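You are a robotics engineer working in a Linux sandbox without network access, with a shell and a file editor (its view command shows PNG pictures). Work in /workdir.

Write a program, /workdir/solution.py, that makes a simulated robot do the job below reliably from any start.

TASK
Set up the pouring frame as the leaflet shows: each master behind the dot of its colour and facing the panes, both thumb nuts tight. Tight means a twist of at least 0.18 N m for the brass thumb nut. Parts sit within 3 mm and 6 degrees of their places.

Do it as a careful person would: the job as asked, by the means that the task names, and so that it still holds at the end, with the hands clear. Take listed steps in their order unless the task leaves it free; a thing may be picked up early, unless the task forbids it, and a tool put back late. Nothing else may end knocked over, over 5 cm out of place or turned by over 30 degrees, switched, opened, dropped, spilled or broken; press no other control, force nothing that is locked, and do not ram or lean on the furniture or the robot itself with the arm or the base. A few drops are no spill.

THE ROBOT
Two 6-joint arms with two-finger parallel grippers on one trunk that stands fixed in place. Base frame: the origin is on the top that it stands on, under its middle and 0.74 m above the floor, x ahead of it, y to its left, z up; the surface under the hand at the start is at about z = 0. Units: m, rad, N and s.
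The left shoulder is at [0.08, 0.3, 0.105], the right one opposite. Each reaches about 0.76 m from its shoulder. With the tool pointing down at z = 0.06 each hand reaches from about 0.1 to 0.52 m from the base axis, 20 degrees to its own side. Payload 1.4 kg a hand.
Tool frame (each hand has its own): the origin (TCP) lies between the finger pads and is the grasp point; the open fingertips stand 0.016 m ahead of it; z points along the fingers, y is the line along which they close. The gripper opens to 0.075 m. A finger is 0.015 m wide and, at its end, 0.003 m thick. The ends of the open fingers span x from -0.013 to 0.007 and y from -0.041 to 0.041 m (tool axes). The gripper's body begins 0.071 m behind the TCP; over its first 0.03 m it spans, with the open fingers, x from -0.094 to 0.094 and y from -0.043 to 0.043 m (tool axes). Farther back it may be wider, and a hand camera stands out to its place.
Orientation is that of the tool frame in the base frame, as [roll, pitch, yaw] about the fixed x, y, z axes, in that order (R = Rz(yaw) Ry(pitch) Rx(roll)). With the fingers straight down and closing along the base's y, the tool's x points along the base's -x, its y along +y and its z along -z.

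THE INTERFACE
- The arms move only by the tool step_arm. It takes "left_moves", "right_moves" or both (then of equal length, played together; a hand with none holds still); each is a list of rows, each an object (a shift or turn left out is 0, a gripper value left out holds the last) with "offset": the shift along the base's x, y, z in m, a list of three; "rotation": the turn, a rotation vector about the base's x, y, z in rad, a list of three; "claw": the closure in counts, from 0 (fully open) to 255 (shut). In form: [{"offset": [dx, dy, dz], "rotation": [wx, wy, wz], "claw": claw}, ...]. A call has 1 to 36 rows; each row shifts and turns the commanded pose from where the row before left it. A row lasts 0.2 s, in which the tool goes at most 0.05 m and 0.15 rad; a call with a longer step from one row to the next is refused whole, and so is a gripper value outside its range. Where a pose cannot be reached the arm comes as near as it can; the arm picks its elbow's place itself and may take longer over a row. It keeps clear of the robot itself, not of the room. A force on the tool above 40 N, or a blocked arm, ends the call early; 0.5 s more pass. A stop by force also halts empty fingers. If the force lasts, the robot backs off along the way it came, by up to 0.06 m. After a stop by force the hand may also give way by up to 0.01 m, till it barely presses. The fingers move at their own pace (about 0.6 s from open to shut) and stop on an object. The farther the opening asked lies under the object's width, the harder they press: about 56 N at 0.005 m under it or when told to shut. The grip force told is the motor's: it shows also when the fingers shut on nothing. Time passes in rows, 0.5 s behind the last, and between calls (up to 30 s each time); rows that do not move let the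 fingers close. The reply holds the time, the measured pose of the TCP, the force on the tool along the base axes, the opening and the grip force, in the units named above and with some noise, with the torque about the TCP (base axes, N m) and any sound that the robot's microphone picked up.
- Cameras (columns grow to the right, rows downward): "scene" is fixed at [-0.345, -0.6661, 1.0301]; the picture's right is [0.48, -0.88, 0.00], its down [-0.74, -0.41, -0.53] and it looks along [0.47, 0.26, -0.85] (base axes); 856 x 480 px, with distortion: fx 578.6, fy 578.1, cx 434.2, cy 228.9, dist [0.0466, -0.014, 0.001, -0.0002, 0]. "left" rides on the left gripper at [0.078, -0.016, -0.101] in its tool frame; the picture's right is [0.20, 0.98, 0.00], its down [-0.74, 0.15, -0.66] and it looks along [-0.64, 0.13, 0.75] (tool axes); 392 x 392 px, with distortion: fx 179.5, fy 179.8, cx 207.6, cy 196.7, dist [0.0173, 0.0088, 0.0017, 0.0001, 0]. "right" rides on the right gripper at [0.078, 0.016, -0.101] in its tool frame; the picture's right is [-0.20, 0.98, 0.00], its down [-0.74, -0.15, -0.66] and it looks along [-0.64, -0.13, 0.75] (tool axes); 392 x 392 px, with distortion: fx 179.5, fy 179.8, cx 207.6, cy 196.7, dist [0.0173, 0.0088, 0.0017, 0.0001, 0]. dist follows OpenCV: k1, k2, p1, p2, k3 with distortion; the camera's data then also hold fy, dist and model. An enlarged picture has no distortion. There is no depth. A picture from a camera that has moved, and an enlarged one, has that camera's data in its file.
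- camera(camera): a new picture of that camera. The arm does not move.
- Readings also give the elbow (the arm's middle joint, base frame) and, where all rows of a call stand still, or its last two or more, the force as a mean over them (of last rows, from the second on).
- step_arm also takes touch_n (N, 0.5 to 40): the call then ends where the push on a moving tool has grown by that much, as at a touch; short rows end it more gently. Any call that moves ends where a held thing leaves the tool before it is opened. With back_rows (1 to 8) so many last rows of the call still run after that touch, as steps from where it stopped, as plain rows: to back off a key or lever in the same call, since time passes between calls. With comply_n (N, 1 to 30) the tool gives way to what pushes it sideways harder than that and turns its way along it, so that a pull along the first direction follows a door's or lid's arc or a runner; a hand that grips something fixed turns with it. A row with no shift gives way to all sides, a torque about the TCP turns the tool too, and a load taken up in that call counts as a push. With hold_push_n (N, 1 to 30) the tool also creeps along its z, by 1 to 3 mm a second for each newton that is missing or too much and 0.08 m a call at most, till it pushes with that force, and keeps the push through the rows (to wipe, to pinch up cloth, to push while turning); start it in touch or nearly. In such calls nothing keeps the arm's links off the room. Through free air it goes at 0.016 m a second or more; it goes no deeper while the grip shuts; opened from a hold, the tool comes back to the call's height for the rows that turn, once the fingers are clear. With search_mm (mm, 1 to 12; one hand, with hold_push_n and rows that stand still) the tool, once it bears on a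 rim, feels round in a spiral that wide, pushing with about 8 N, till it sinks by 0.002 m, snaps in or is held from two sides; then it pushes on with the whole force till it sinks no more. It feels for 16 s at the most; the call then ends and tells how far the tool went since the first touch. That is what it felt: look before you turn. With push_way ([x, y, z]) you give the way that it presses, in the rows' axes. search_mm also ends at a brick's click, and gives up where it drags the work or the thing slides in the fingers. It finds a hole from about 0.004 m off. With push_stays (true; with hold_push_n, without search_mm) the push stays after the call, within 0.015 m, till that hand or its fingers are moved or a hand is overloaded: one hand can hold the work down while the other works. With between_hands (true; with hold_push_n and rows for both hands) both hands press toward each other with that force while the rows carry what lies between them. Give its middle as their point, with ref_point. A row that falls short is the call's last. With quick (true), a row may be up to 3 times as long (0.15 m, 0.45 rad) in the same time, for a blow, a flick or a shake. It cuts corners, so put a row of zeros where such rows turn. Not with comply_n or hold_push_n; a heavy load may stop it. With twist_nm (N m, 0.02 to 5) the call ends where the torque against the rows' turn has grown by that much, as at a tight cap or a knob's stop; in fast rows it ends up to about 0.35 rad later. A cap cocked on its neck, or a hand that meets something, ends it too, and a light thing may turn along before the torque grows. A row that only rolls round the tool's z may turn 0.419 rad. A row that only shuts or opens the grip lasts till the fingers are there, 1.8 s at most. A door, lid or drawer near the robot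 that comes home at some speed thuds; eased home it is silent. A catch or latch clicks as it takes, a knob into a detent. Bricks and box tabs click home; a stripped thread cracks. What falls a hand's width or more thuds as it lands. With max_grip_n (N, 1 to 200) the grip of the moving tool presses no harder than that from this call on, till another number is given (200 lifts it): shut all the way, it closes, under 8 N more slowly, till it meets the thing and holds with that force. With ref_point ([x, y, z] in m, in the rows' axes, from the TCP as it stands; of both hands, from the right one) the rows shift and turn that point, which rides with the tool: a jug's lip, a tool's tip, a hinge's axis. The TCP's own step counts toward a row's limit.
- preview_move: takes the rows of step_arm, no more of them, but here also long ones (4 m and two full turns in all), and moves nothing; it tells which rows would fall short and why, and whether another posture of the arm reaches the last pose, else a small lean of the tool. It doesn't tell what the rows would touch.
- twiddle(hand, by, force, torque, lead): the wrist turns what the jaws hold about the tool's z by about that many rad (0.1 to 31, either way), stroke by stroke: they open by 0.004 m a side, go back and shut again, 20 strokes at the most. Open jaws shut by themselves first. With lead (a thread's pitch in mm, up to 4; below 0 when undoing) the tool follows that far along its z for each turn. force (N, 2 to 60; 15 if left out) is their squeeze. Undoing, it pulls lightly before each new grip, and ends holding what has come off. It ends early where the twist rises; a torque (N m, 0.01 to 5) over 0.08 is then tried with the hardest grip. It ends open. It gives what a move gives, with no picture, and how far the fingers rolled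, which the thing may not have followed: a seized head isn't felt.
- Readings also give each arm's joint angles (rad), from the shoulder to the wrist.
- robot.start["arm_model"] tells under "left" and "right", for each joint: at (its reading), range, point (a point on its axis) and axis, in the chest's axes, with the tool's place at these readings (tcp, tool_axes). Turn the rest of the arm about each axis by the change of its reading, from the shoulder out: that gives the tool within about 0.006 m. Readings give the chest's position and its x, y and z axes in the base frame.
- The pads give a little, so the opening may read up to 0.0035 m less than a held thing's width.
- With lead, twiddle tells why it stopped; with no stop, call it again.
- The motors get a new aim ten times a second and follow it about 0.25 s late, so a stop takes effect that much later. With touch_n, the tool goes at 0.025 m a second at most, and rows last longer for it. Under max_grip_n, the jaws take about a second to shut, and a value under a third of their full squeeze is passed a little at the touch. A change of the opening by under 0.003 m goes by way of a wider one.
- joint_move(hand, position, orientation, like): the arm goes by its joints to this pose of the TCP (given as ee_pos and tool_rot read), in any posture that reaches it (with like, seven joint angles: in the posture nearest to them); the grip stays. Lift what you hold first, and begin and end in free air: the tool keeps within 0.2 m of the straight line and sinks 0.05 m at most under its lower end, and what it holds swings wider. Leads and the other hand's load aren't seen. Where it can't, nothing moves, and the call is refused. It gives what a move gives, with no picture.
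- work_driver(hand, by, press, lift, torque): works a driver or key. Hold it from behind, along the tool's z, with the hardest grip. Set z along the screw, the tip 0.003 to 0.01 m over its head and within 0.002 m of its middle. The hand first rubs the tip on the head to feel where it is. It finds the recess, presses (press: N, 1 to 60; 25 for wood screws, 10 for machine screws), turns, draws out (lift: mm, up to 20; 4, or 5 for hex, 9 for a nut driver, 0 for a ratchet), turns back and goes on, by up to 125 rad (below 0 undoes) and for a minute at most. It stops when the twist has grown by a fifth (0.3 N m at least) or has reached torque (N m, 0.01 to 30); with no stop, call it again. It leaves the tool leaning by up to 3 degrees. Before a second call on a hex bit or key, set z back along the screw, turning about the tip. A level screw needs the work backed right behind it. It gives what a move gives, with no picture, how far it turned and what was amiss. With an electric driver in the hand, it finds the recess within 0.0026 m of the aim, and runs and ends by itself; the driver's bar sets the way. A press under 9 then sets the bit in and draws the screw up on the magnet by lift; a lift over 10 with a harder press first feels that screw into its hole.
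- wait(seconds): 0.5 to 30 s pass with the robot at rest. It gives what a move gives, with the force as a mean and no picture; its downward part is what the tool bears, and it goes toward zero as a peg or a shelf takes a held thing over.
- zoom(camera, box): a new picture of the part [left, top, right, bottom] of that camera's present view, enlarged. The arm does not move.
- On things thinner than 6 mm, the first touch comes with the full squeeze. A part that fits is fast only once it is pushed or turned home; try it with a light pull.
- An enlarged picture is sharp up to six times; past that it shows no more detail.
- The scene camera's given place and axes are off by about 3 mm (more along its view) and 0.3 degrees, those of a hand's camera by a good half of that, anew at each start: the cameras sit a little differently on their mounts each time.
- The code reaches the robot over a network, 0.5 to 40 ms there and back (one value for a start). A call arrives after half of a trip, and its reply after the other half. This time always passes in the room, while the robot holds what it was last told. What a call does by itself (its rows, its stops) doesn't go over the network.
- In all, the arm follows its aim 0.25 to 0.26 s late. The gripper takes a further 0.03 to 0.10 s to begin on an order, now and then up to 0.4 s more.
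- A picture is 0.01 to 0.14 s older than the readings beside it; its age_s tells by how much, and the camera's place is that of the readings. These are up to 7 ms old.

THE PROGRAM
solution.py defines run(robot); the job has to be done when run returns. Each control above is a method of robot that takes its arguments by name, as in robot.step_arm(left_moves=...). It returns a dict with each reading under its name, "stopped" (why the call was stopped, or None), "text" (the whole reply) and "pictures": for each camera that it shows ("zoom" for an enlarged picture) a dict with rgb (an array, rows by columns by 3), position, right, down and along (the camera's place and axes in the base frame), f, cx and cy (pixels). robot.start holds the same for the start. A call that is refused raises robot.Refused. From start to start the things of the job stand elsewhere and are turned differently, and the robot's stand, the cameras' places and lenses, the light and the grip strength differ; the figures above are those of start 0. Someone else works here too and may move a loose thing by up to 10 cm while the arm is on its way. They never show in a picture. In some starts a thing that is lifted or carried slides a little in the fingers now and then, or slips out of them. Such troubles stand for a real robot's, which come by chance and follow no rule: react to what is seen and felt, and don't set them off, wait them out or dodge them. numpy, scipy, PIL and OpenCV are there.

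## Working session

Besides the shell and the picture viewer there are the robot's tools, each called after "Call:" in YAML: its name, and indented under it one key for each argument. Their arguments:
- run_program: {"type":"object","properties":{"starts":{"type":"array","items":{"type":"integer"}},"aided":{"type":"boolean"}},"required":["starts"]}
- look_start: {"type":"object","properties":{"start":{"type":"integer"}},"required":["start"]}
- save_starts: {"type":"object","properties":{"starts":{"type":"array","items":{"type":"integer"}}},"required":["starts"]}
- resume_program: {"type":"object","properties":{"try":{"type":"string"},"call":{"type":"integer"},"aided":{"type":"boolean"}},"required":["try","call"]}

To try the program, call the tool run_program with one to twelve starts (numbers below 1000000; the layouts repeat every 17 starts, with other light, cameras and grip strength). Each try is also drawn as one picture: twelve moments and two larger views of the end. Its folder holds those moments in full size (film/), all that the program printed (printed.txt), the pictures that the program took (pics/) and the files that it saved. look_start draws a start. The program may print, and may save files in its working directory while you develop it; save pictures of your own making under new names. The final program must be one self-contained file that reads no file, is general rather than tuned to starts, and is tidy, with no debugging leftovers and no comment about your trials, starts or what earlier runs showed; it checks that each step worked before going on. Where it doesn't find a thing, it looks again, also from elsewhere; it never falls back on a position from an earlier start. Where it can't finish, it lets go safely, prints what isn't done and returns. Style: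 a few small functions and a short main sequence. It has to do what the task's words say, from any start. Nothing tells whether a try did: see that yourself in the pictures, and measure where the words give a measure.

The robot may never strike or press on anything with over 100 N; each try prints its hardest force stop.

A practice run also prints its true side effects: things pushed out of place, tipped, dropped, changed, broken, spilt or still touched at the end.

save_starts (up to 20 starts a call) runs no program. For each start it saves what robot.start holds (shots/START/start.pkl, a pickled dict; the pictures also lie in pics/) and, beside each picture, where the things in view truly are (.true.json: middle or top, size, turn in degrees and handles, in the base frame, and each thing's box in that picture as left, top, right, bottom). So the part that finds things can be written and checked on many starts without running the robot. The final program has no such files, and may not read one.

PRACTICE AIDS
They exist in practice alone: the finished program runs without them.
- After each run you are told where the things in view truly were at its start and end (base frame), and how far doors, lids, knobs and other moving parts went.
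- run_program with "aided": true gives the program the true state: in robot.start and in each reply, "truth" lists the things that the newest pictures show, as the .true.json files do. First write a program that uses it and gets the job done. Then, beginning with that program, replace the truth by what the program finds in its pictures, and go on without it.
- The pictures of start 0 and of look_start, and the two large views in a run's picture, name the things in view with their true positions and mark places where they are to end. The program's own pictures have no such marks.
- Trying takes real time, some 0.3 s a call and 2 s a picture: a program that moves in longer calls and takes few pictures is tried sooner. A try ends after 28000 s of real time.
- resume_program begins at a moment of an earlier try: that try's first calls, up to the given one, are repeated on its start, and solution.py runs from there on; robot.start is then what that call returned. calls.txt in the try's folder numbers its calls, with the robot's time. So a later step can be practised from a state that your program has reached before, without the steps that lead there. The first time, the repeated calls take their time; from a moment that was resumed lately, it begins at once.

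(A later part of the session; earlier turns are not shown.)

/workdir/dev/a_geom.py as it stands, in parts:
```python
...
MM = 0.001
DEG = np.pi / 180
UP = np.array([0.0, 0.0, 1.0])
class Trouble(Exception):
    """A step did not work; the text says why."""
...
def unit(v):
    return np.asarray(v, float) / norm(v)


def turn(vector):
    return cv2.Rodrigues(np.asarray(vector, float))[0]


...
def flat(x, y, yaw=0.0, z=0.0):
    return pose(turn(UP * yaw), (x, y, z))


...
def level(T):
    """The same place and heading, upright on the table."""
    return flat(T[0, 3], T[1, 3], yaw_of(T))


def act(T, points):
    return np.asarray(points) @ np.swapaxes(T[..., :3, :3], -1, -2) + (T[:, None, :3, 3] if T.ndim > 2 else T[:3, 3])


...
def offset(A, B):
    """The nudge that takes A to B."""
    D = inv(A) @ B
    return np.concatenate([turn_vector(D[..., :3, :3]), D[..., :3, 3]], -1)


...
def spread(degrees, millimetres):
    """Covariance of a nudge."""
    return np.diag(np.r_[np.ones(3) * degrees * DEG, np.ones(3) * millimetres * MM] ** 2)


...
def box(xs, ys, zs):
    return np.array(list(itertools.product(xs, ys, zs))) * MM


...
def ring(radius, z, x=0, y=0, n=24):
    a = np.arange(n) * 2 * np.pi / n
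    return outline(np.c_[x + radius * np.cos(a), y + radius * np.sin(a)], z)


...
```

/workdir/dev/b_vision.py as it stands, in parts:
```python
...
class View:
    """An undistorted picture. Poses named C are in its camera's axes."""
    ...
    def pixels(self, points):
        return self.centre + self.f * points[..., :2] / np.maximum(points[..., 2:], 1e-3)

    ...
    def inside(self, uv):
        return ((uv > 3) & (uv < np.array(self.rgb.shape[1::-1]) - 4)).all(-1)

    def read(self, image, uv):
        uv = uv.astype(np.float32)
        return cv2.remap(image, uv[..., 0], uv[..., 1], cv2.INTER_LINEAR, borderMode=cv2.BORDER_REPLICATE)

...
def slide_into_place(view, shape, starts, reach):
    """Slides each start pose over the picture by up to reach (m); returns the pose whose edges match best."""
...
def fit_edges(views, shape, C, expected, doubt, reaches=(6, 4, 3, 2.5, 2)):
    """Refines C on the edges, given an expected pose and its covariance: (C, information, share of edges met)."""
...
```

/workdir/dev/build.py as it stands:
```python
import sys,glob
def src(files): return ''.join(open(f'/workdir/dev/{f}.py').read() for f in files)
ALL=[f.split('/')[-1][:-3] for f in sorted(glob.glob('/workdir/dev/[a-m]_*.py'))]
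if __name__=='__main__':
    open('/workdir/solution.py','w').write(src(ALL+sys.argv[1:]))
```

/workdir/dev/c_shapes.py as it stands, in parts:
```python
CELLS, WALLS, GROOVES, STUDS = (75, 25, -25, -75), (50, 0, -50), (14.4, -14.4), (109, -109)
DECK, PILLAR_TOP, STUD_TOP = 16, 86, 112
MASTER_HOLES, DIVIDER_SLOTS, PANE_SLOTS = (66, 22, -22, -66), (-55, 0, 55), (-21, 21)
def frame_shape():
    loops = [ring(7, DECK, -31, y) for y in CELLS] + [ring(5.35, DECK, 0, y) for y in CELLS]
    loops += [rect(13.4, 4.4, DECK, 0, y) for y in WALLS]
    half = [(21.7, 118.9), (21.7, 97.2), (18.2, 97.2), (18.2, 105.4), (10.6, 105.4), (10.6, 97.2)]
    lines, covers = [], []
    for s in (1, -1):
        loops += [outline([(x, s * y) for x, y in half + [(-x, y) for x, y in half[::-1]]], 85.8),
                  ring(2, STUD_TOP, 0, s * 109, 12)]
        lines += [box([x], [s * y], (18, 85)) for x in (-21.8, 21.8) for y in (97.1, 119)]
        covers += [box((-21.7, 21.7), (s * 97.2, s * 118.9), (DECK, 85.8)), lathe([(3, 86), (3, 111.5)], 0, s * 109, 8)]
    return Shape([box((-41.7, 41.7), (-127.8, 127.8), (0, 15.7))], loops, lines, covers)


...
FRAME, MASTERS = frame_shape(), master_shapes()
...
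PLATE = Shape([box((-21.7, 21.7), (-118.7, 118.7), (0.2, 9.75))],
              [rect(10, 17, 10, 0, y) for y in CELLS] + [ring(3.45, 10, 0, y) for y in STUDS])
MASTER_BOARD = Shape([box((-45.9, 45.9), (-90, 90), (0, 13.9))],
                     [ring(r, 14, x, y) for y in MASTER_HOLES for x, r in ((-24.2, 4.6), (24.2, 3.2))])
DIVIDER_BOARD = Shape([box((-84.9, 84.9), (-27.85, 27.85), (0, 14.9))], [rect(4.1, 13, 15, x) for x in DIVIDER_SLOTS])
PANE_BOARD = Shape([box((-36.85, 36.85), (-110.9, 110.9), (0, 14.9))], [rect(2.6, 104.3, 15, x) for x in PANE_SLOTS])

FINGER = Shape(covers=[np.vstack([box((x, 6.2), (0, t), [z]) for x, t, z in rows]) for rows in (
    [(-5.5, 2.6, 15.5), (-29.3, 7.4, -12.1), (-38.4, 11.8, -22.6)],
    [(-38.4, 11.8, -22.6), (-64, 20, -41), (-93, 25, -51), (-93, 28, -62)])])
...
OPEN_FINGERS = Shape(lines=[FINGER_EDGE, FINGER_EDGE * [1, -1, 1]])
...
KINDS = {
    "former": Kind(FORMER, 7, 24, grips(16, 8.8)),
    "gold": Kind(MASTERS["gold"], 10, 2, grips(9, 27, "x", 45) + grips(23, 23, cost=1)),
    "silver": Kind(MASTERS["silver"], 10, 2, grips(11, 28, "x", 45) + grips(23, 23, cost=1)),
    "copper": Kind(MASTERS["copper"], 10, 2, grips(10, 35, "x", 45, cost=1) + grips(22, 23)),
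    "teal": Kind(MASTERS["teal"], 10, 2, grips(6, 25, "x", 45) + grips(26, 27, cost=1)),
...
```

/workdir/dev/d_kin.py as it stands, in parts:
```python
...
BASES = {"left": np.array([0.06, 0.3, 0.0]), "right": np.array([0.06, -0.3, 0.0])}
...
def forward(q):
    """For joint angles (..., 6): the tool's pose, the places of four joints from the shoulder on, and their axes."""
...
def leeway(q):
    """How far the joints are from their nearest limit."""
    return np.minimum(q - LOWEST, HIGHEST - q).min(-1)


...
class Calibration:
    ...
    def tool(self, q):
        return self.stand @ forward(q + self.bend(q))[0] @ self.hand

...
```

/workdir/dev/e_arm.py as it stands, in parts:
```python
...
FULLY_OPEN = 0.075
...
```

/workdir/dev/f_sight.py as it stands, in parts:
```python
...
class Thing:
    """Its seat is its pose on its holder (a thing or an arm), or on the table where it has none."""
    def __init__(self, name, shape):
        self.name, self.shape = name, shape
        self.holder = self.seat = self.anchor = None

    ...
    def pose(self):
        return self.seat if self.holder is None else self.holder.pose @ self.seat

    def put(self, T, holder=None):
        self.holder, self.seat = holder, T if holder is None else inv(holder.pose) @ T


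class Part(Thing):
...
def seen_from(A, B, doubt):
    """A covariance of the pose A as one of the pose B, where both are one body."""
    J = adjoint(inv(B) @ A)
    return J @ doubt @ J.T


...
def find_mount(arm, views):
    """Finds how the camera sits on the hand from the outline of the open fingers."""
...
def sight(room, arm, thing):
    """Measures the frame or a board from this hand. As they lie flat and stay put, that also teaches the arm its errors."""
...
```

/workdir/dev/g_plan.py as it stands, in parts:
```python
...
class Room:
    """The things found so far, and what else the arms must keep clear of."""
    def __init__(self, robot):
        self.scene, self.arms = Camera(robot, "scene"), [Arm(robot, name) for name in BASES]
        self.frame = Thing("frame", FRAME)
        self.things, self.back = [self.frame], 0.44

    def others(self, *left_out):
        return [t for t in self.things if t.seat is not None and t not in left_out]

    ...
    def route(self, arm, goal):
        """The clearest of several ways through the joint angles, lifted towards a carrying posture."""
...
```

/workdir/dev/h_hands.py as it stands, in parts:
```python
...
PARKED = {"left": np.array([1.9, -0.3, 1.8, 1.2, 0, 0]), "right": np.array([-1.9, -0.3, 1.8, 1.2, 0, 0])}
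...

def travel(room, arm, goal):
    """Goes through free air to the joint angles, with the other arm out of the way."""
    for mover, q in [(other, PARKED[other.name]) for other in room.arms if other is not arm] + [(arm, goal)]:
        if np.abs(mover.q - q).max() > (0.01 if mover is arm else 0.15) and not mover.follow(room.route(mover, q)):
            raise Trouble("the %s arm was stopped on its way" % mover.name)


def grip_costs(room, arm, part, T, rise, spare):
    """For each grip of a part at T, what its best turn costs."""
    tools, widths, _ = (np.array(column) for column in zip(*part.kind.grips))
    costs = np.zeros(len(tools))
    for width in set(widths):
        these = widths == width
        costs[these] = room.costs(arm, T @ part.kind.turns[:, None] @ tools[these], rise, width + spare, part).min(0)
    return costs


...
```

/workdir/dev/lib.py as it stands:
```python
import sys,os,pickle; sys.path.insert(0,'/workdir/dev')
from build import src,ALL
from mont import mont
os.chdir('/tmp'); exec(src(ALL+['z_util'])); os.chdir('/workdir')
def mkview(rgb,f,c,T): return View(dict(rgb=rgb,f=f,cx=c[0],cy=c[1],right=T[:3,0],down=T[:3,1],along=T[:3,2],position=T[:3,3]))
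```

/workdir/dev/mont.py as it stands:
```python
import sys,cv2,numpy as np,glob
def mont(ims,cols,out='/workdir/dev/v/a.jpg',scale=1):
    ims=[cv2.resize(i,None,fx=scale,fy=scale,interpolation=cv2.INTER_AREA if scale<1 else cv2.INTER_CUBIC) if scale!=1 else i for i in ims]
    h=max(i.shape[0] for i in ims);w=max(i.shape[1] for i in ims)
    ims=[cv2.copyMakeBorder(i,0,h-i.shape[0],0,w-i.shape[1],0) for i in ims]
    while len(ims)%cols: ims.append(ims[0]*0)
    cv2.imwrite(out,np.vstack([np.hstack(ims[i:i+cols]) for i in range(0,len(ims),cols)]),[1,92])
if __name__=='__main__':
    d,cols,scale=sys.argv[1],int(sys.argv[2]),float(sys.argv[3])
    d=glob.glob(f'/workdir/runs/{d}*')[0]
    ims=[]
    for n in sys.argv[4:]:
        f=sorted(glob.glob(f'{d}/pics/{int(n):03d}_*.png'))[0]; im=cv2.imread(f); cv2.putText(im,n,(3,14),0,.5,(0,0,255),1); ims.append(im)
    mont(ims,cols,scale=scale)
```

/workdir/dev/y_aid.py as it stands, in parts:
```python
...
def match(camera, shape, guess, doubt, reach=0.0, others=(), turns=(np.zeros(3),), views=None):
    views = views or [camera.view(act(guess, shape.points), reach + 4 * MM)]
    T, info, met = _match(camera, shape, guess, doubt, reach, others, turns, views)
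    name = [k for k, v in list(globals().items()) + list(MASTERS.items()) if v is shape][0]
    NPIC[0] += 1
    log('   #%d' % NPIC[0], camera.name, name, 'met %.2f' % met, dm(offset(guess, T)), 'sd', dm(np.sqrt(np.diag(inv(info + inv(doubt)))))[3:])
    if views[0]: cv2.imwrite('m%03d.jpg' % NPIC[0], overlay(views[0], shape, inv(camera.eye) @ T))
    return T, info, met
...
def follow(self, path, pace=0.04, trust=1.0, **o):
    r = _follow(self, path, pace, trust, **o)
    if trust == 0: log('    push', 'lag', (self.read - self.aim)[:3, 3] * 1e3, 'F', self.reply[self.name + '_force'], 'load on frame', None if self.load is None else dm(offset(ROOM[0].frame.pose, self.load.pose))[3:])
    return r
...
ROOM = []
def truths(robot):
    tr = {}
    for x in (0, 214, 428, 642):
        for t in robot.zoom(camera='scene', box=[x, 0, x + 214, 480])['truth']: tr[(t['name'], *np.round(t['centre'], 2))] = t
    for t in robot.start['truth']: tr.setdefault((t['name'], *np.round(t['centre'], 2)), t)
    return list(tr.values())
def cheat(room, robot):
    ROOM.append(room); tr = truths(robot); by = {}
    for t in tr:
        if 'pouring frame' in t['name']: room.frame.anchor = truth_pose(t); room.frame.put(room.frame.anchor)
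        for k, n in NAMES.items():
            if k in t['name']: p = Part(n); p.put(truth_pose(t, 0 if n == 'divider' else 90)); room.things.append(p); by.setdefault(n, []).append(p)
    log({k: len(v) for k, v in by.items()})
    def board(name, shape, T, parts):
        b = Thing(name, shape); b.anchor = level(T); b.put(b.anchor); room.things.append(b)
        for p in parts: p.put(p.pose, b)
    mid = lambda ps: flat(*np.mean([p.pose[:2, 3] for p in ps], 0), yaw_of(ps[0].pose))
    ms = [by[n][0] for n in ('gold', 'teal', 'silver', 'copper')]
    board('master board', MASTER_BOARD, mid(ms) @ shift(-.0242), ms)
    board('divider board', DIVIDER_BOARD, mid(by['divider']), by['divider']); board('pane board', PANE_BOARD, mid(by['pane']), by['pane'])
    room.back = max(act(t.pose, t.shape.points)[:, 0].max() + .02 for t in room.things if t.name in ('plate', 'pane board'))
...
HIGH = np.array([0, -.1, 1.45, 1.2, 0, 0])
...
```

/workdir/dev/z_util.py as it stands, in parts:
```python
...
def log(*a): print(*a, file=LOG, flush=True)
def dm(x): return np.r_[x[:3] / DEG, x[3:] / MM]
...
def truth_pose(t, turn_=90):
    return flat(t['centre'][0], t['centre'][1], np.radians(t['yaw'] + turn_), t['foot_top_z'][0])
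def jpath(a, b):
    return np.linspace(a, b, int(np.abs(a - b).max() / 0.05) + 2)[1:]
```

View /workdir/dev/v/a.jpg

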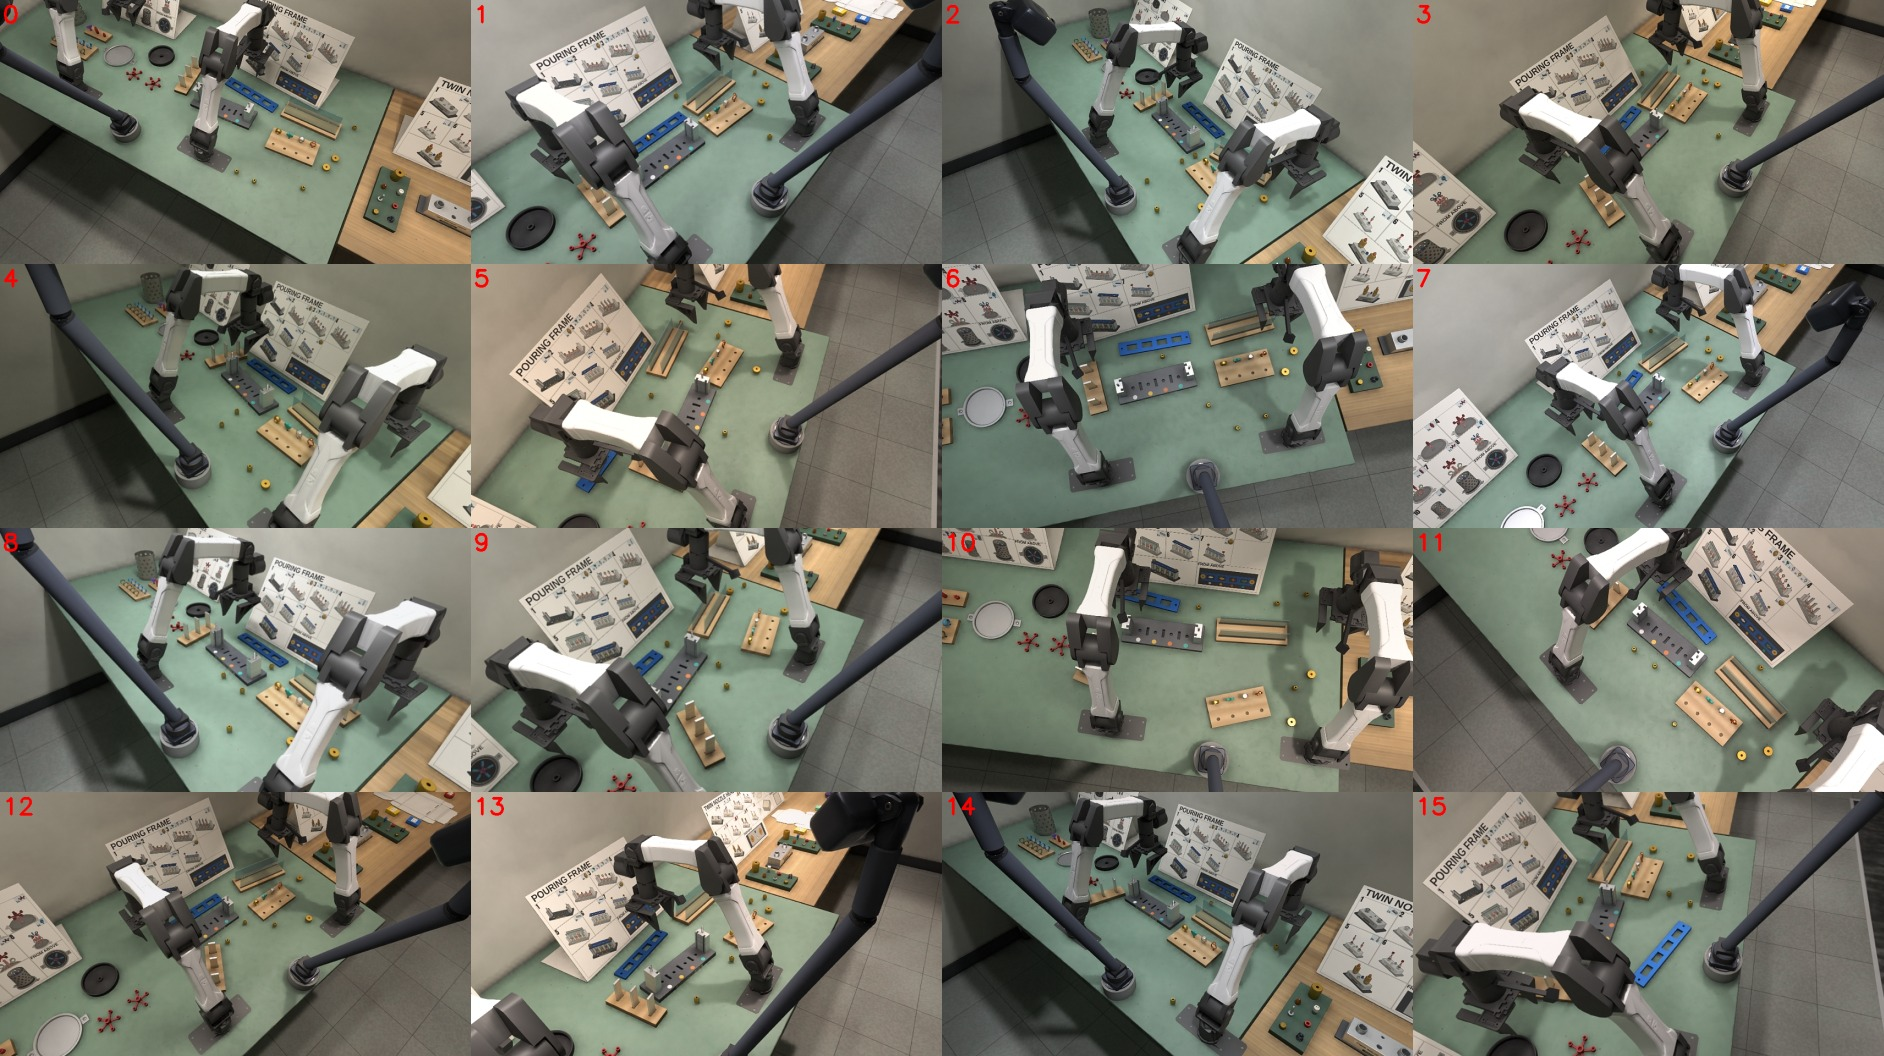

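```bash
cd /workdir; cat > dev/c1.py <<'E'
exec(open('/workdir/dev/lib.py').read())
import json
def undist(p):
    K=np.array([[p['f'],0,p['cx']],[0,p.get('fy',p['f']),p['cy']],[0,0,1]]); K2=K.copy(); K2[1,1]=p['f']
    q=dict(p); q['rgb']=cv2.undistort(p['rgb'],K,np.array(p.get('dist',[0]*5),float),None,K2); return View(q)
def chroma(rgb):
    L=np.log(rgb.astype(np.float32)+8); return np.stack([L[...,0]-L[...,1],L[...,2]-L[...,1],L.mean(-1)],-1)
if __name__=='__main__':
  for s in range(17):
    d=pickle.load(open(f'shots/{s}/start.pkl','rb')); v=undist(d['pictures']['scene']); c=chroma(v.rgb)
    tr=json.load(open(f'shots/{s}/pics/000_scene.true.json'))['things']
    def at(P):
        uv=v.pixels(act(inv(v.T),np.atleast_2d(P))); uv=uv[v.inside(uv)]
        return np.median(v.read(c,uv[None])[0],0) if len(uv) else np.full(3,np.nan)
    g=np.mgrid[0.1:.5:20j,-.3:.3:20j,0:0:1j].reshape(3,-1).T; uv=v.pixels(act(inv(v.T),g)); S=v.read(c,uv[v.inside(uv)][None])[0]; tab=np.median(S[(S[:,0]<-.05)&(S[:,1]<0)],0)
    out={}
    for t in tr:
        T=truth_pose(t); n=t['name']
        if 'band' in n: out['wood']=at(act(T,box((-30,-20),(-100,-50,0),[9])))
        if 'top plate' in n: out['blue']=at(act(T,box((-16,16),(-100,-50,0,50,100),[10])))
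        if 'pouring frame' in n: out['dark']=at(act(T,box((-20,-30),(-50,0,50),[16])))
        if 'former' in n: out['former']=at(t['centre'])
        if 'nut' in n: out['nut']=at(t['centre'])
    print(s,tab,*['%s%s'%(k[0],out[k]-tab) for k in sorted(out)])
E
python3 dev/c1.py
```

```text
0 [-0.13 -0.16  4.95] b[-0.47  0.65 -0.55] d[ 0.15  0.15 -0.17] f[ 0.23 -0.8  -0.49] n[ 0.42 -0.65 -0.14] w[ 0.34 -0.15  0.17]
1 [-0.15 -0.09  5.01] b[-0.47  0.61 -0.62] d[ 0.13  0.15 -0.26] f[ 0.13 -0.46 -0.86] n[ 0.21 -0.71 -1.02] w[ 0.33 -0.18  0.06]
2 [-0.18 -0.11  5.01] b[-0.44  0.6  -0.88] d[ 0.14  0.15 -0.36] f[ 0.1  -0.32 -0.58] n[0.17 0.12 0.31] w[ 0.32 -0.15  0.22]
3 [-0.1  -0.18  4.91] b[-0.15  0.36 -0.58] d[ 0.14  0.15 -0.24] f[ 0.35 -0.72 -0.82] n[ 0.59 -0.66 -0.66] w[ 0.32 -0.17  0.04]
4 [-0.17 -0.18  4.88] b[-0.41  0.6  -0.92] d[ 0.14  0.16 -0.42] f[ 0.28 -0.75 -0.61] n[ 0.52 -1.41 -0.91] w[ 0.34 -0.18  0.17]
5 [-0.07 -0.18  5.01] b[ 0.07  0.17 -0.61] d[ 0.14  0.13 -0.14] f[ 0.06 -0.16 -0.5 ] n[ 0.15 -0.44 -0.88] w[ 0.31 -0.16  0.01]
6 [-0.15 -0.11  4.82] b[-0.52  0.63 -0.7 ] d[ 0.14  0.14 -0.04] f[ 0.13 -0.42 -0.56] n[ 0.26 -0.53  0.47] w[ 0.32 -0.15  0.1 ]
7 [-0.15 -0.08  5.05] b[ 0.13  0.09 -0.64] d[ 0.15  0.09 -1.05] f[ 0.01 -0.02 -0.46] n[ 0.02 -0.06 -0.47] w[ 0.3  -0.13  0.22]
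8 [-0.16 -0.11  5.12] b[-0.47  0.6  -0.88] d[ 0.13  0.16 -0.31] f[ 0.2  -0.57 -0.77] n[ 0.35 -0.66 -0.36] w[ 0.31 -0.15  0.15]
9 [-0.15 -0.14  4.92] b[ 0.15  0.11 -0.6 ] d[ 0.14  0.15 -0.18] f[ 0.11 -0.24 -0.3 ] n[ 0.35 -0.54 -0.01] w[ 0.33 -0.16  0.25]
10 [-0.09 -0.16  4.91] b[-0.2   0.39 -0.61] d[ 0.12  0.14 -0.26] f[ 0.27 -0.87 -1.11] n[ 0.11 -0.16  0.54] w[ 0.3  -0.13  0.22]
11 [-0.09 -0.12  5.01] b[-0.46  0.63 -0.45] d[ 0.13  0.14 -0.16] f[ 0.15 -0.22  0.22] n[ 0.54 -1.17 -0.93] w[ 0.29 -0.12  0.23]
12 [-0.1  -0.18  4.85] b[-0.43  0.57 -0.9 ] d[ 0.13  0.15 -0.26] f[ 0.   -0.   -0.05] n[ 0.17 -0.21 -0.12] w[ 0.33 -0.17  0.  ]
13 [-0.1  -0.15  5.06] b[-0.46  0.64 -0.8 ] d[ 0.14  0.14 -0.26] f[ 0.28 -0.66 -0.67] n[ 0.37 -0.59 -0.12] w[0.16 0.09 0.12]
14 [-0.18 -0.1   4.88] b[-0.68  0.62 -1.79] d[ 0.13  0.15 -0.35] f[ 0.08 -0.21 -0.72] n[ 0.26 -0.89 -1.17] w[ 0.34 -0.16  0.18]
15 [-0.12 -0.14  4.86] b[-0.42  0.59 -0.16] d[ 0.14  0.14 -0.19] f[ 0.05 -0.11 -0.56] n[ 0.1  -0.4  -1.15] w[ 0.33 -0.18  0.14]
16 [-0.14 -0.1   4.98] b[-0.47  0.63 -0.67] d[ 0.13  0.15 -0.26] f[ 0.29 -0.5  -0.14] n[ 0.5  -1.58 -1.07] w[ 0.32 -0.15  0.16]
```

```bash
cd /workdir/dev; cat > i_find.py <<'E'


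# ---------------------------------------------------------------- finding things

CELL = 3 * MM
GROUND = np.mgrid[-0.03:0.64:CELL, -0.88:0.58:CELL, 0:1].transpose(1, 2, 3, 0)[:, :, 0]
SURVEY = [np.array([x, y, 0]) for y in (-0.02, -0.3, -0.58, 0.3) for x in (0.42, 0.17)]
WOOD, BLUE, GREY = (0.32, -0.16, 0.15), (-0.46, 0.62, -0.7), (0.14, 0.15, -0.25)
SLAB_TINTS = {"frame": GREY, "plate": BLUE, "master board": WOOD, "divider board": WOOD, "pane board": WOOD}
DOT_TINTS = {"silver": (0, 0), "gold": (0.15, -0.7), "copper": (0.5, -0.5), "teal": (-0.8, 0)}
SURE, LIKELY = 0.75, 0.5


def tints(rgb):
    """Red and blue against green, and lightness, as logarithms."""
    red, green, blue = np.moveaxis(np.log(rgb.astype(np.float32) + 8), -1, 0)
    return np.stack([red - green, blue - green, (red + green + blue) / 3], -1)


def table_tints(view, eye):
    """The picture's tints, with the green table's as zero."""
    tint = tints(view.rgb)
    uv = view.pixels(act(inv(eye), GROUND))
    seen = view.read(tint, uv)[view.inside(uv)]
    green = seen[(seen[:, 0] < -0.03) & (seen[:, 0] + seen[:, 1] < -0.17) & (seen[:, 2] > 4.2)]
    return tint - (np.median(green, 0) if len(green) > 500 else np.float32([-0.13, -0.13, 5]))


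def slab_guesses(view, eye, tint, thing):
    """Places where a rectangle of the thing's size and colour shows."""
    half = thing.shape.solids[0].points.max(0)
    alike = np.exp(-0.5 * (((tint - SLAB_TINTS[thing.name]) / (0.12, 0.12, 0.6)) ** 2).sum(-1)).astype(np.float32)
    uv = view.pixels(act(inv(eye), GROUND + UP * half[2]))
    above = view.read(np.minimum(2 * alike, 1), uv) * view.inside(uv)
    patch, yaws, scores = np.mgrid[-48:49, -48:49].transpose(1, 2, 0) * CELL, np.arange(-90, 90, 5) * DEG, []
    for yaw in yaws:
        beyond = (np.abs(patch @ turn(UP * yaw)[:2, :2]) - half[:2]).max(-1)
        inner, rim = beyond < 0, (beyond > 3 * MM) & (beyond < 15 * MM)
        scores.append(cv2.filter2D(above, -1, inner / inner.sum() - rim / rim.sum(), borderType=cv2.BORDER_CONSTANT))
    best = np.max(scores, 0)
    peaks = np.argwhere((best == cv2.dilate(best, np.ones((21, 21)))) & (best > 0.35))
    return [flat(*GROUND[i, j, :2], yaws[np.argmax([s[i, j] for s in scores])])
            for i, j in sorted(peaks, key=lambda ij: -best[tuple(ij)])[:3]]


def brass_guesses(view, eye, tint):
    """Places where a small brass thing shows."""
    brass = (tint[..., 1] < -0.4) & (tint[..., 0] > 0.05) & (tint[..., 0] < -0.9 * tint[..., 1])
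    _, _, stats, centres = cv2.connectedComponentsWithStats(cv2.dilate(brass.astype(np.uint8), np.ones((3, 3))))
    rays = view.rays(centres[1:]) @ eye[:3, :3].T
    depths = (10 * MM - eye[2, 3]) / np.minimum(rays[:, 2], -0.01)
    sizes = np.sqrt(stats[1:, 4]) * depths / view.f
    return [flat(*p[:2]) for p, size in zip(eye[:3, 3] + rays * depths[:, None], sizes)
            if 8 * MM < size < 50 * MM and (p >= GROUND[0, 0]).all() and (p <= GROUND[-1, -1] + UP).all()]


def recognise(room, camera, guess, things):
    """Enlarges a guessed place, tries each thing there, and keeps the best match where it betters what is known."""
    view = camera.view(act(guess, things[-1].shape.points), 20 * MM)
    doubt = spread((0.5, 0.5, 4), (8, 8, 1)) + seen_from(camera.pose, guess, camera.doubt) / 2
    tries = []
    for thing in things:
        slab = thing.name in SLAB_TINTS
        for start in [guess, guess @ flat(0, 0, np.pi)][:1 + (thing.name in ("frame", "master board"))]:
            turns = [UP * a * DEG for a in ((-5, -2.5, 0, 2.5, 5) if slab else (0,))]
            T, _, met = match(camera, thing.shape, start, doubt, 15 * MM, (), turns, [view])
            tries.append((met, thing.name, level(T)))
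    met, name, T = max(tries, key=lambda t: t[0])
    rivals = room.named(name)
    same = [t for t in rivals if t.seat is not None and norm(t.pose[:2, 3] - T[:2, 3]) < 15 * MM]
    thing = min(same or rivals, key=lambda t: t.met)
    if met > max(thing.met, LIKELY):
        thing.put(T)
        thing.anchor, thing.met = T, met


def scan(room, camera, wanted):
    """Searches one wide picture for the wanted things that are not yet sure."""
    view, eye = camera.view(), camera.eye
    tint = table_tints(view, eye)
    for thing in [t for t in wanted if t.name in SLAB_TINTS]:
        for guess in slab_guesses(view, eye, tint, thing):
            if thing.met < SURE and not room.covered(guess):
                recognise(room, camera, guess, [thing])
    for guess in brass_guesses(view, eye, tint):
        if any(t.met < SURE and t.name in ("former", "nut") for t in wanted) and not room.covered(guess):
            recognise(room, camera, guess, [room.named("former")[0], room.named("nut")[0]])


def lookouts(room, arm, point):
    """Joint angles, well clear of everything, at which the hand camera looks down on the point; the best first."""
    bearing = np.arctan2(*(point - BASES[arm.name])[1::-1])
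    q = np.random.default_rng(0).uniform([bearing - 1, -0.9, 1, 0.6, -0.9, -1.8], [bearing + 1, 0.8, 2.2, 1.35, 0.9, 1.8], (8000, 6))
    T = arm.truth.tool(q)
    eye = T @ arm.mount
    seen, ray = act(inv(eye), point[None])[:, 0], point - eye[:, :3, 3]
    far = norm(ray, axis=1)
    cost = 4 * (1 - seen @ unit((0, -0.3, 1)) / far) + 3 * (1 + ray[:, 2] / far) + 20 * (far - 0.36) ** 2
    order = [k for k in cost.argsort() if T[k, 2, 3] > 0.17 and leeway(q[k]) > 0.15][:200]
    gaps, behind = room.gaps(arm, q[order], FULLY_OPEN)
    return q[order][(gaps.min(1) > 0.03) & (behind < -0.02)]


def find(room, wanted, near=None):
    """Looks for things from one place after another, the nearest first, till all are sure."""
    spots = SURVEY if near is None else sorted(SURVEY + [near * (1, 1, 0)], key=lambda p: norm(p - near))
    for rank, spot in itertools.product((0, 25), spots):
        if all(t.met >= (LIKELY if rank else SURE) for t in wanted):
            break
        arm = min(room.arms, key=lambda a: norm(spot - BASES[a.name]))
        for q in lookouts(room, arm, spot)[rank:rank + 1]:
            travel(room, arm, q)
            scan(room, arm, wanted)
        if rank:
            scan(room, room.scene, wanted)


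def calibrate(room, arm):
    """Sights the frame in several postures, as unlike as can be."""
    choices = lookouts(room, arm, room.frame.anchor[:3, 3])[:80]
    taken = [choices[0]]
    while len(arm.truth.sightings) < 5 and len(taken) < 10:
        travel(room, arm, taken[-1])
        sight(room, arm, room.frame)
        taken.append(choices[norm((choices[:, None] - taken) * (2, 2, 2, 2, 1.5, 0.7), axis=2).min(1).argmax()])
E
python3 - <<'E'
s=open('g_plan.py').read()
s=s.replace('''        self.things, self.back = [self.frame], 0.44
''','''        self.things = [self.frame] + [Thing(name, shape) for name, shape in BOARDS.items()]
        self.things += [Part(name) for name in KINDS for _ in range(COUNTS.get(name, 1))]
        self.back = 0.44

    def named(self, name):
        return [t for t in self.things if t.name == name]

    def covered(self, T):
        """Whether that place belongs to a thing that is known for sure."""
        return any((np.abs(act(inv(t.pose), T[:3, 3]))[:2] < t.shape.points.max(0)[:2] + 5 * MM).all()
                   for t in self.others() if t.met >= SURE and t.name != "plate")
''')
open('g_plan.py','w').write(s)
s=open('f_sight.py').read()
s=s.replace("self.name, self.shape = name, shape","self.name, self.shape, self.met = name, shape, 0.0")
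open('f_sight.py','w').write(s)
s=open('c_shapes.py').read()
s=s.replace('''
FINGER = Shape''','''BOARDS = {"master board": MASTER_BOARD, "divider board": DIVIDER_BOARD, "pane board": PANE_BOARD}

FINGER = Shape''')
s+='''COUNTS = {"former": 4, "divider": 3, "pane": 2, "nut": 2}
'''
open('c_shapes.py','w').write(s)
s=open('h_hands.py').read()
a=s.index('def travel'); b=s.index('def grip_costs')
s=s[:a]+'''def move(room, arm, goal):
    """Goes through free air to the joint angles."""
    for _ in range(3):
        if arm.follow(room.route(arm, goal)) or norm(offset(arm.read, forward(goal)[0])[3:]) < 0.02:
            return
        if arm.reply["stopped"]:
            break
    raise Trouble("the %s arm was stopped on its way" % arm.name)


def park(room, arms):
    for arm in arms:
        if np.abs(arm.q - PARKED[arm.name]).max() > 0.15:
            move(room, arm, PARKED[arm.name])


def travel(room, arm, goal):
    park(room, [other for other in room.arms if other is not arm])
    move(room, arm, goal)


'''+s[b:]
open('h_hands.py','w').write(s)
E
cat > x3.py <<'E'

def run(robot):
    room = Room(robot); ROOM.append(room)
    for a in room.arms:
        a.follow(jpath(a.q, HIGH)); views = [a.view(act(a.pose, OPEN_FINGERS.points), 8 * MM)]
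        a.follow(jpath(a.q, PARKED[a.name])); views.append(a.view(act(a.pose, OPEN_FINGERS.points), 8 * MM))
        log('mount', find_mount(a, views))
    tr = truths(robot); json.dump(tr, open('truth.json', 'w'))
    log('-- scene'); scan(room, room.scene, [room.frame])
    log('-- hands'); find(room, [room.frame])
    for a in room.arms[::-1]: log('-- calibrate'); calibrate(room, a)
    wanted = [t for t in room.things if t.name in SLAB_TINTS or t.name in ('former', 'nut')]
    log('-- survey'); find(room, wanted)
    F = [truth_pose(t) for t in tr if t['name'] == 'pouring frame'][0]; fix = F @ inv(room.frame.anchor)
    log('RESULT time', room.arms[0].reply['time_s'], 'anchor', dm(offset(F, room.frame.anchor))[2:5])
    for t in wanted:
        if t.seat is None: log('RESULT MISSING', t.name); continue
        p = (fix @ t.pose)[:2, 3]; n = min(tr, key=lambda u: norm(u['centre'][:2] - p))
        log('RESULT', t.name, '%.2f' % t.met, n['name'], (p - n['centre'][:2]) * 1e3)
E
python3 - <<'E'
s=open('y_aid.py').read()
s=s.replace("NAMES={","import json\nNAMES={")
s=s.replace('''    for x in (0, 214, 428, 642):
        for t in robot.zoom(camera='scene', box=[x, 0, x + 214, 480])['truth']''','''    for x, y in itertools.product((0, 214, 428, 642), (0, 160, 320)):
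        for t in robot.zoom(camera='scene', box=[x, y, x + 214, y + 160])['truth']''')
open('y_aid.py','w').write(s)
E
cat > c2.py <<'E'
exec(open('/workdir/dev/c1.py').read().split("if __name__")[0])
import time
for s in range(17):
    d=pickle.load(open(f'shots/{s}/start.pkl','rb')); v=undist(d['pictures']['scene']); t0=time.time()
    tr=json.load(open(f'shots/{s}/pics/000_scene.true.json'))['things']; tint=table_tints(v,v.T)
    out=[]
    for n,sh,key in (('frame',FRAME,'pouring frame'),('plate',PLATE,'blue top plate'),('master board',MASTER_BOARD,'teal'),('divider board',DIVIDER_BOARD,'divider'),('pane board',PANE_BOARD,'pane')):
        G=slab_guesses(v,v.T,tint,Thing(n,sh)); P=[t['centre'][:2] for t in tr if key in t['name']]
        out.append(n[:4]+str([int(1e3*min([norm(g[:2,3]-p) for p in P]+[.999])) for g in G]))
    G=brass_guesses(v,v.T,tint)
    print(s,*out,len(G),[int(1e3*min([norm(g[:2,3]-t['centre'][:2]) for g in G])) for t in tr if 'sprue former' in t['name'] or 'thumb' in t['name']],'%.1f'%(time.time()-t0))
E
cd ..; python3 dev/c2.py
```

```text
0 fram[755, 616, 387] plat[3] mast[30, 415, 498] divi[812, 806, 4] pane[295, 266, 362] 31 [2, 3, 2, 2, 3] 2.7
1 fram[946, 177, 836] plat[11] mast[32, 373, 411] divi[7, 790, 795] pane[16, 106, 281] 17 [9, 13, 11, 11, 11] 2.7
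2 fram[423, 672, 349] plat[9] mast[490, 31, 398] divi[15, 802, 801] pane[312, 505, 137] 18 [11, 10, 10, 9, 8, 14] 2.6
3 fram[713, 776, 345] plat[] mast[31, 662, 537] divi[4, 740, 743] pane[18, 120, 274] 30 [4, 5, 3, 3, 7] 2.6
4 fram[432, 273, 442] plat[3] mast[34, 431, 397] divi[788, 3, 781] pane[320, 317, 108] 14 [192, 2, 1, 2, 3] 3.1
5 fram[844, 690, 742] plat[] mast[31, 641, 475] divi[724, 725, 726] pane[474, 179, 13] 27 [13, 9, 22, 11, 10, 12] 2.4
6 fram[695, 312, 299] plat[6] mast[27, 532, 464] divi[8, 485, 489] pane[16, 131, 490] 25 [7, 7, 8, 7, 6] 3.1
7 fram[592, 833, 737] plat[] mast[34, 459, 429] divi[14, 799, 860] pane[196, 384, 485] 28 [19, 15, 20, 23, 19] 2.5
8 fram[673, 419, 399] plat[4] mast[24, 479, 413] divi[7, 837, 821] pane[279, 291, 539] 10 [6, 7, 7, 7, 6] 2.5
9 fram[735, 530, 599] plat[] mast[22, 381, 505] divi[9, 652, 387] pane[18, 333, 568] 13 [7, 8, 8, 7, 10] 2.6
10 fram[722, 5, 240] plat[41, 8] mast[33, 457, 493] divi[942, 893, 787] pane[20, 506, 232] 25 [2, 3, 3, 3, 5] 2.7
11 fram[297, 278, 4] plat[3] mast[32, 110, 130] divi[455, 528, 478] pane[17, 140, 103] 15 [4, 4, 4, 4, 4, 4] 3.0
12 fram[624, 662, 205] plat[7, 6, 6] mast[18, 703, 377] divi[11, 595, 311] pane[307, 129, 24] 36 [142, 12, 12, 13, 15] 2.5
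13 fram[459, 305, 646] plat[6] mast[999, 999, 999] divi[4, 715, 763] pane[492, 345, 30] 23 [4, 7, 3, 7, 8] 2.7
14 fram[769, 748, 290] plat[14] mast[23, 575, 108] divi[800, 16, 430] pane[503, 318, 330] 31 [157, 10, 24, 14] 3.1
15 fram[796, 753, 680] plat[8] mast[41, 578, 440] divi[768, 999, 469] pane[128, 347, 22] 13 [13, 13, 15, 14, 15] 3.0
16 fram[336, 0, 387] plat[3] mast[36, 535, 383] divi[6, 819, 834] pane[312, 309, 543] 11 [81, 1, 1, 1, 3] 2.7
```

```bash
cd /workdir; cat > dev/c3.py <<'E'
exec(open('/workdir/dev/c1.py').read().split("if __name__")[0])
for s in (8,11,13,2):
    for t,r in pickle.load(open(f'runs/009_start{s}/log.pkl','rb'))[1:]:
        if t['name']=='pouring frame':
            v=View(r['pictures']['zoom']); G=truth_pose(t); E=inv(v.T)@G
            C=slide_into_place(v,FRAME,[E],25*MM); C,_,met=fit_edges([v],FRAME,C,E,spread(1,15)); tint=table_tints(v,v.T)
            at=lambda x,y: np.median(v.read(tint,v.pixels(act(C,ring(3,16,x,y)))[None])[0],0)
            print(s,'%.2f'%met,*[at(-31,y) for y in CELLS],at(-31,0),at(20,50))
E
python3 dev/c3.py
```

```text
8 0.63 [0.17 0.11 0.46] [ 0.3  -0.6   0.15] [ 0.63 -0.36 -0.01] [-0.73  0.07 -0.03] [ 0.14  0.16 -0.35] [ 0.13  0.15 -0.38]
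11 0.94 [0.16 0.1  0.5 ] [ 0.33 -0.52  0.21] [ 0.6  -0.23  0.11] [-0.5   0.07  0.11] [ 0.14  0.14 -0.1 ] [ 0.14  0.14 -0.18]
13 0.97 [0.15 0.13 0.42] [ 0.31 -0.58  0.13] [ 0.6  -0.31  0.01] [-0.62  0.07  0.  ] [ 0.13  0.15 -0.3 ] [ 0.13  0.15 -0.38]
2 0.88 [0.18 0.12 0.53] [ 0.37 -0.68  0.16] [ 0.7  -0.37  0.01] [-0.72  0.08  0.01] [ 0.15  0.17 -0.32] [ 0.15  0.16 -0.35]
```

```bash
cd /workdir; python3 - <<'E'
s=open('dev/i_find.py').read()
a=s.index('def slab_guesses'); b=s.index('def brass_guesses')
s=s[:a]+'''def from_above(view, eye, tint, colours, z):
    """A map of where the colours show at that height."""
    uv = view.pixels(act(inv(eye), GROUND + UP * z))
    alike = np.max([np.exp(-0.5 * (((tint - colour) / (0.12, 0.12, 0.6)) ** 2).sum(-1)) for colour in colours], 0)
    return view.read(np.minimum(2 * alike, 1).astype(np.float32), uv) * view.inside(uv)


def slab_guesses(view, eye, tint, thing):
    """Places where a rectangle of the thing's size and colour shows; for the frame, with its row of dots."""
    half = thing.shape.solids[0].points.max(0)
    slab = from_above(view, eye, tint, [SLAB_TINTS[thing.name]], half[2])
    dots = from_above(view, eye, tint, [DOT_TINTS[name] for name in ("gold", "copper", "teal")], half[2])
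    patch, yaws, scores = np.mgrid[-48:49, -48:49].transpose(1, 2, 0) * CELL, np.arange(-90, 90, 4) * DEG, []
    for yaw in yaws:
        local = np.abs(patch @ turn(UP * yaw)[:2, :2])
        beyond = (local - half[:2]).max(-1)
        inner, rim = beyond < 0, (beyond > 3 * MM) & (beyond < 15 * MM)
        scores.append(cv2.filter2D(slab, -1, inner / inner.sum() - rim / rim.sum(), borderType=cv2.BORDER_CONSTANT))
        if thing.name == "frame":
            spots = np.hypot(local[..., 0] + DOTS * MM, np.abs(local[..., 1] - 50 * MM) - 25 * MM) < 5 * MM
            scores[-1] = np.minimum(3 * scores[-1], cv2.filter2D(dots, -1, 4 * spots / spots.sum()))
    best = np.max(scores, 0)
    peaks = np.argwhere((best == cv2.dilate(best, np.ones((21, 21)))) & (best > 0.35))
    return [flat(*GROUND[i, j, :2], yaws[np.argmax([s[i, j] for s in scores])])
            for i, j in sorted(peaks, key=lambda ij: -best[tuple(ij)])[:3]]


'''+s[b:]
s=s.replace('''{"silver": (0, 0), "gold": (0.15, -0.7), "copper": (0.5, -0.5), "teal": (-0.8, 0)}''','''{"silver": (0.16, 0.11, 0.5), "gold": (0.33, -0.6, 0.15), "copper": (0.63, -0.32, 0), "teal": (-0.65, 0.07, 0)}''')
open('dev/i_find.py','w').write(s)
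s=open('dev/c_shapes.py').read()
s=s.replace("DECK, PILLAR_TOP, STUD_TOP = 16, 86, 112","DOTS, DECK, PILLAR_TOP, STUD_TOP = -31, 16, 86, 112").replace("ring(7, DECK, -31, y)","ring(7, DECK, DOTS, y)")
open('dev/c_shapes.py','w').write(s)
E
python3 dev/c2.py | cut -d' ' -f1-5; python3 dev/build.py z_util y_aid x3
```

```text
0 fram[3, 99, 48] plat[3]
1 fram[56, 9, 44] plat[11]
2 fram[9, 38, 61] plat[9]
3 fram[95, 47, 1] plat[]
4 fram[2, 49, 97] plat[3]
5 fram[53, 104, 8] plat[]
6 fram[51, 9, 51] plat[6]
7 fram[62, 110, 17] plat[]
8 fram[49, 8, 648] plat[4]
9 fram[47, 7, 55] plat[]
10 fram[0, 51, 47] plat[14]
11 fram[5, 47, 52] plat[3,
12 fram[42, 90, 751] plat[7,
13 fram[45, 3, 54] plat[6]
14 fram[14, 40, 91] plat[14]
15 fram[113, 62, 705] plat[11]
16 fram[0, 48, 51] plat[3]
```

```bash
cd /workdir; sed -i 's/scores\[-1\] = np.minimum(3 \* scores\[-1\], cv2.filter2D(dots, -1, 4 \* spots \/ spots.sum()))/scores[-1] *= np.minimum(cv2.filter2D(dots, -1, 8 * spots \/ spots.sum()), 1.5)/' dev/i_find.py; sed -i 's/best > 0.35/best > 0.25/' dev/i_find.py; python3 dev/c2.py | cut -d' ' -f1-5; python3 dev/build.py z_util y_aid x3
```

```text
0 fram[3, 99, 48] plat[3]
1 fram[9, 53, 46] plat[11]
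2 fram[9, 61, 38] plat[9]
3 fram[95, 47, 1] plat[4,
4 fram[1, 46, 50] plat[3]
5 fram[54, 104, 11] plat[]
6 fram[9, 48, 51] plat[6]
7 fram[17, 62, 110] plat[]
8 fram[8, 673, 49] plat[4]
9 fram[47, 6, 55] plat[78,
10 fram[5, 49, 47] plat[14,
11 fram[4, 44, 55] plat[3,
12 fram[42, 90, 679] plat[7,
13 fram[3, 54, 45] plat[6]
14 fram[16, 38, 63] plat[14]
15 fram[110, 62, 525] plat[11]
16 fram[0, 48, 48] plat[3]
```

```bash
cd /workdir; python3 - <<'E'
s=open('dev/i_find.py').read()
s=s.replace('''    for thing in [t for t in wanted if t.name in SLAB_TINTS]:
        for guess in slab_guesses(view, eye, tint, thing):
            if thing.met < SURE and not room.covered(guess):
                recognise(room, camera, guess, [thing])
''','''    for thing in [t for t in wanted if t.name in SLAB_TINTS and t.met < SURE]:
        for guess in [g for g in slab_guesses(view, eye, tint, thing) if not room.covered(g)]:
            recognise(room, camera, guess, [thing])
''')
open('dev/i_find.py','w').write(s)
E
python3 dev/build.py z_util y_aid x3
```

```text
(no output)
```

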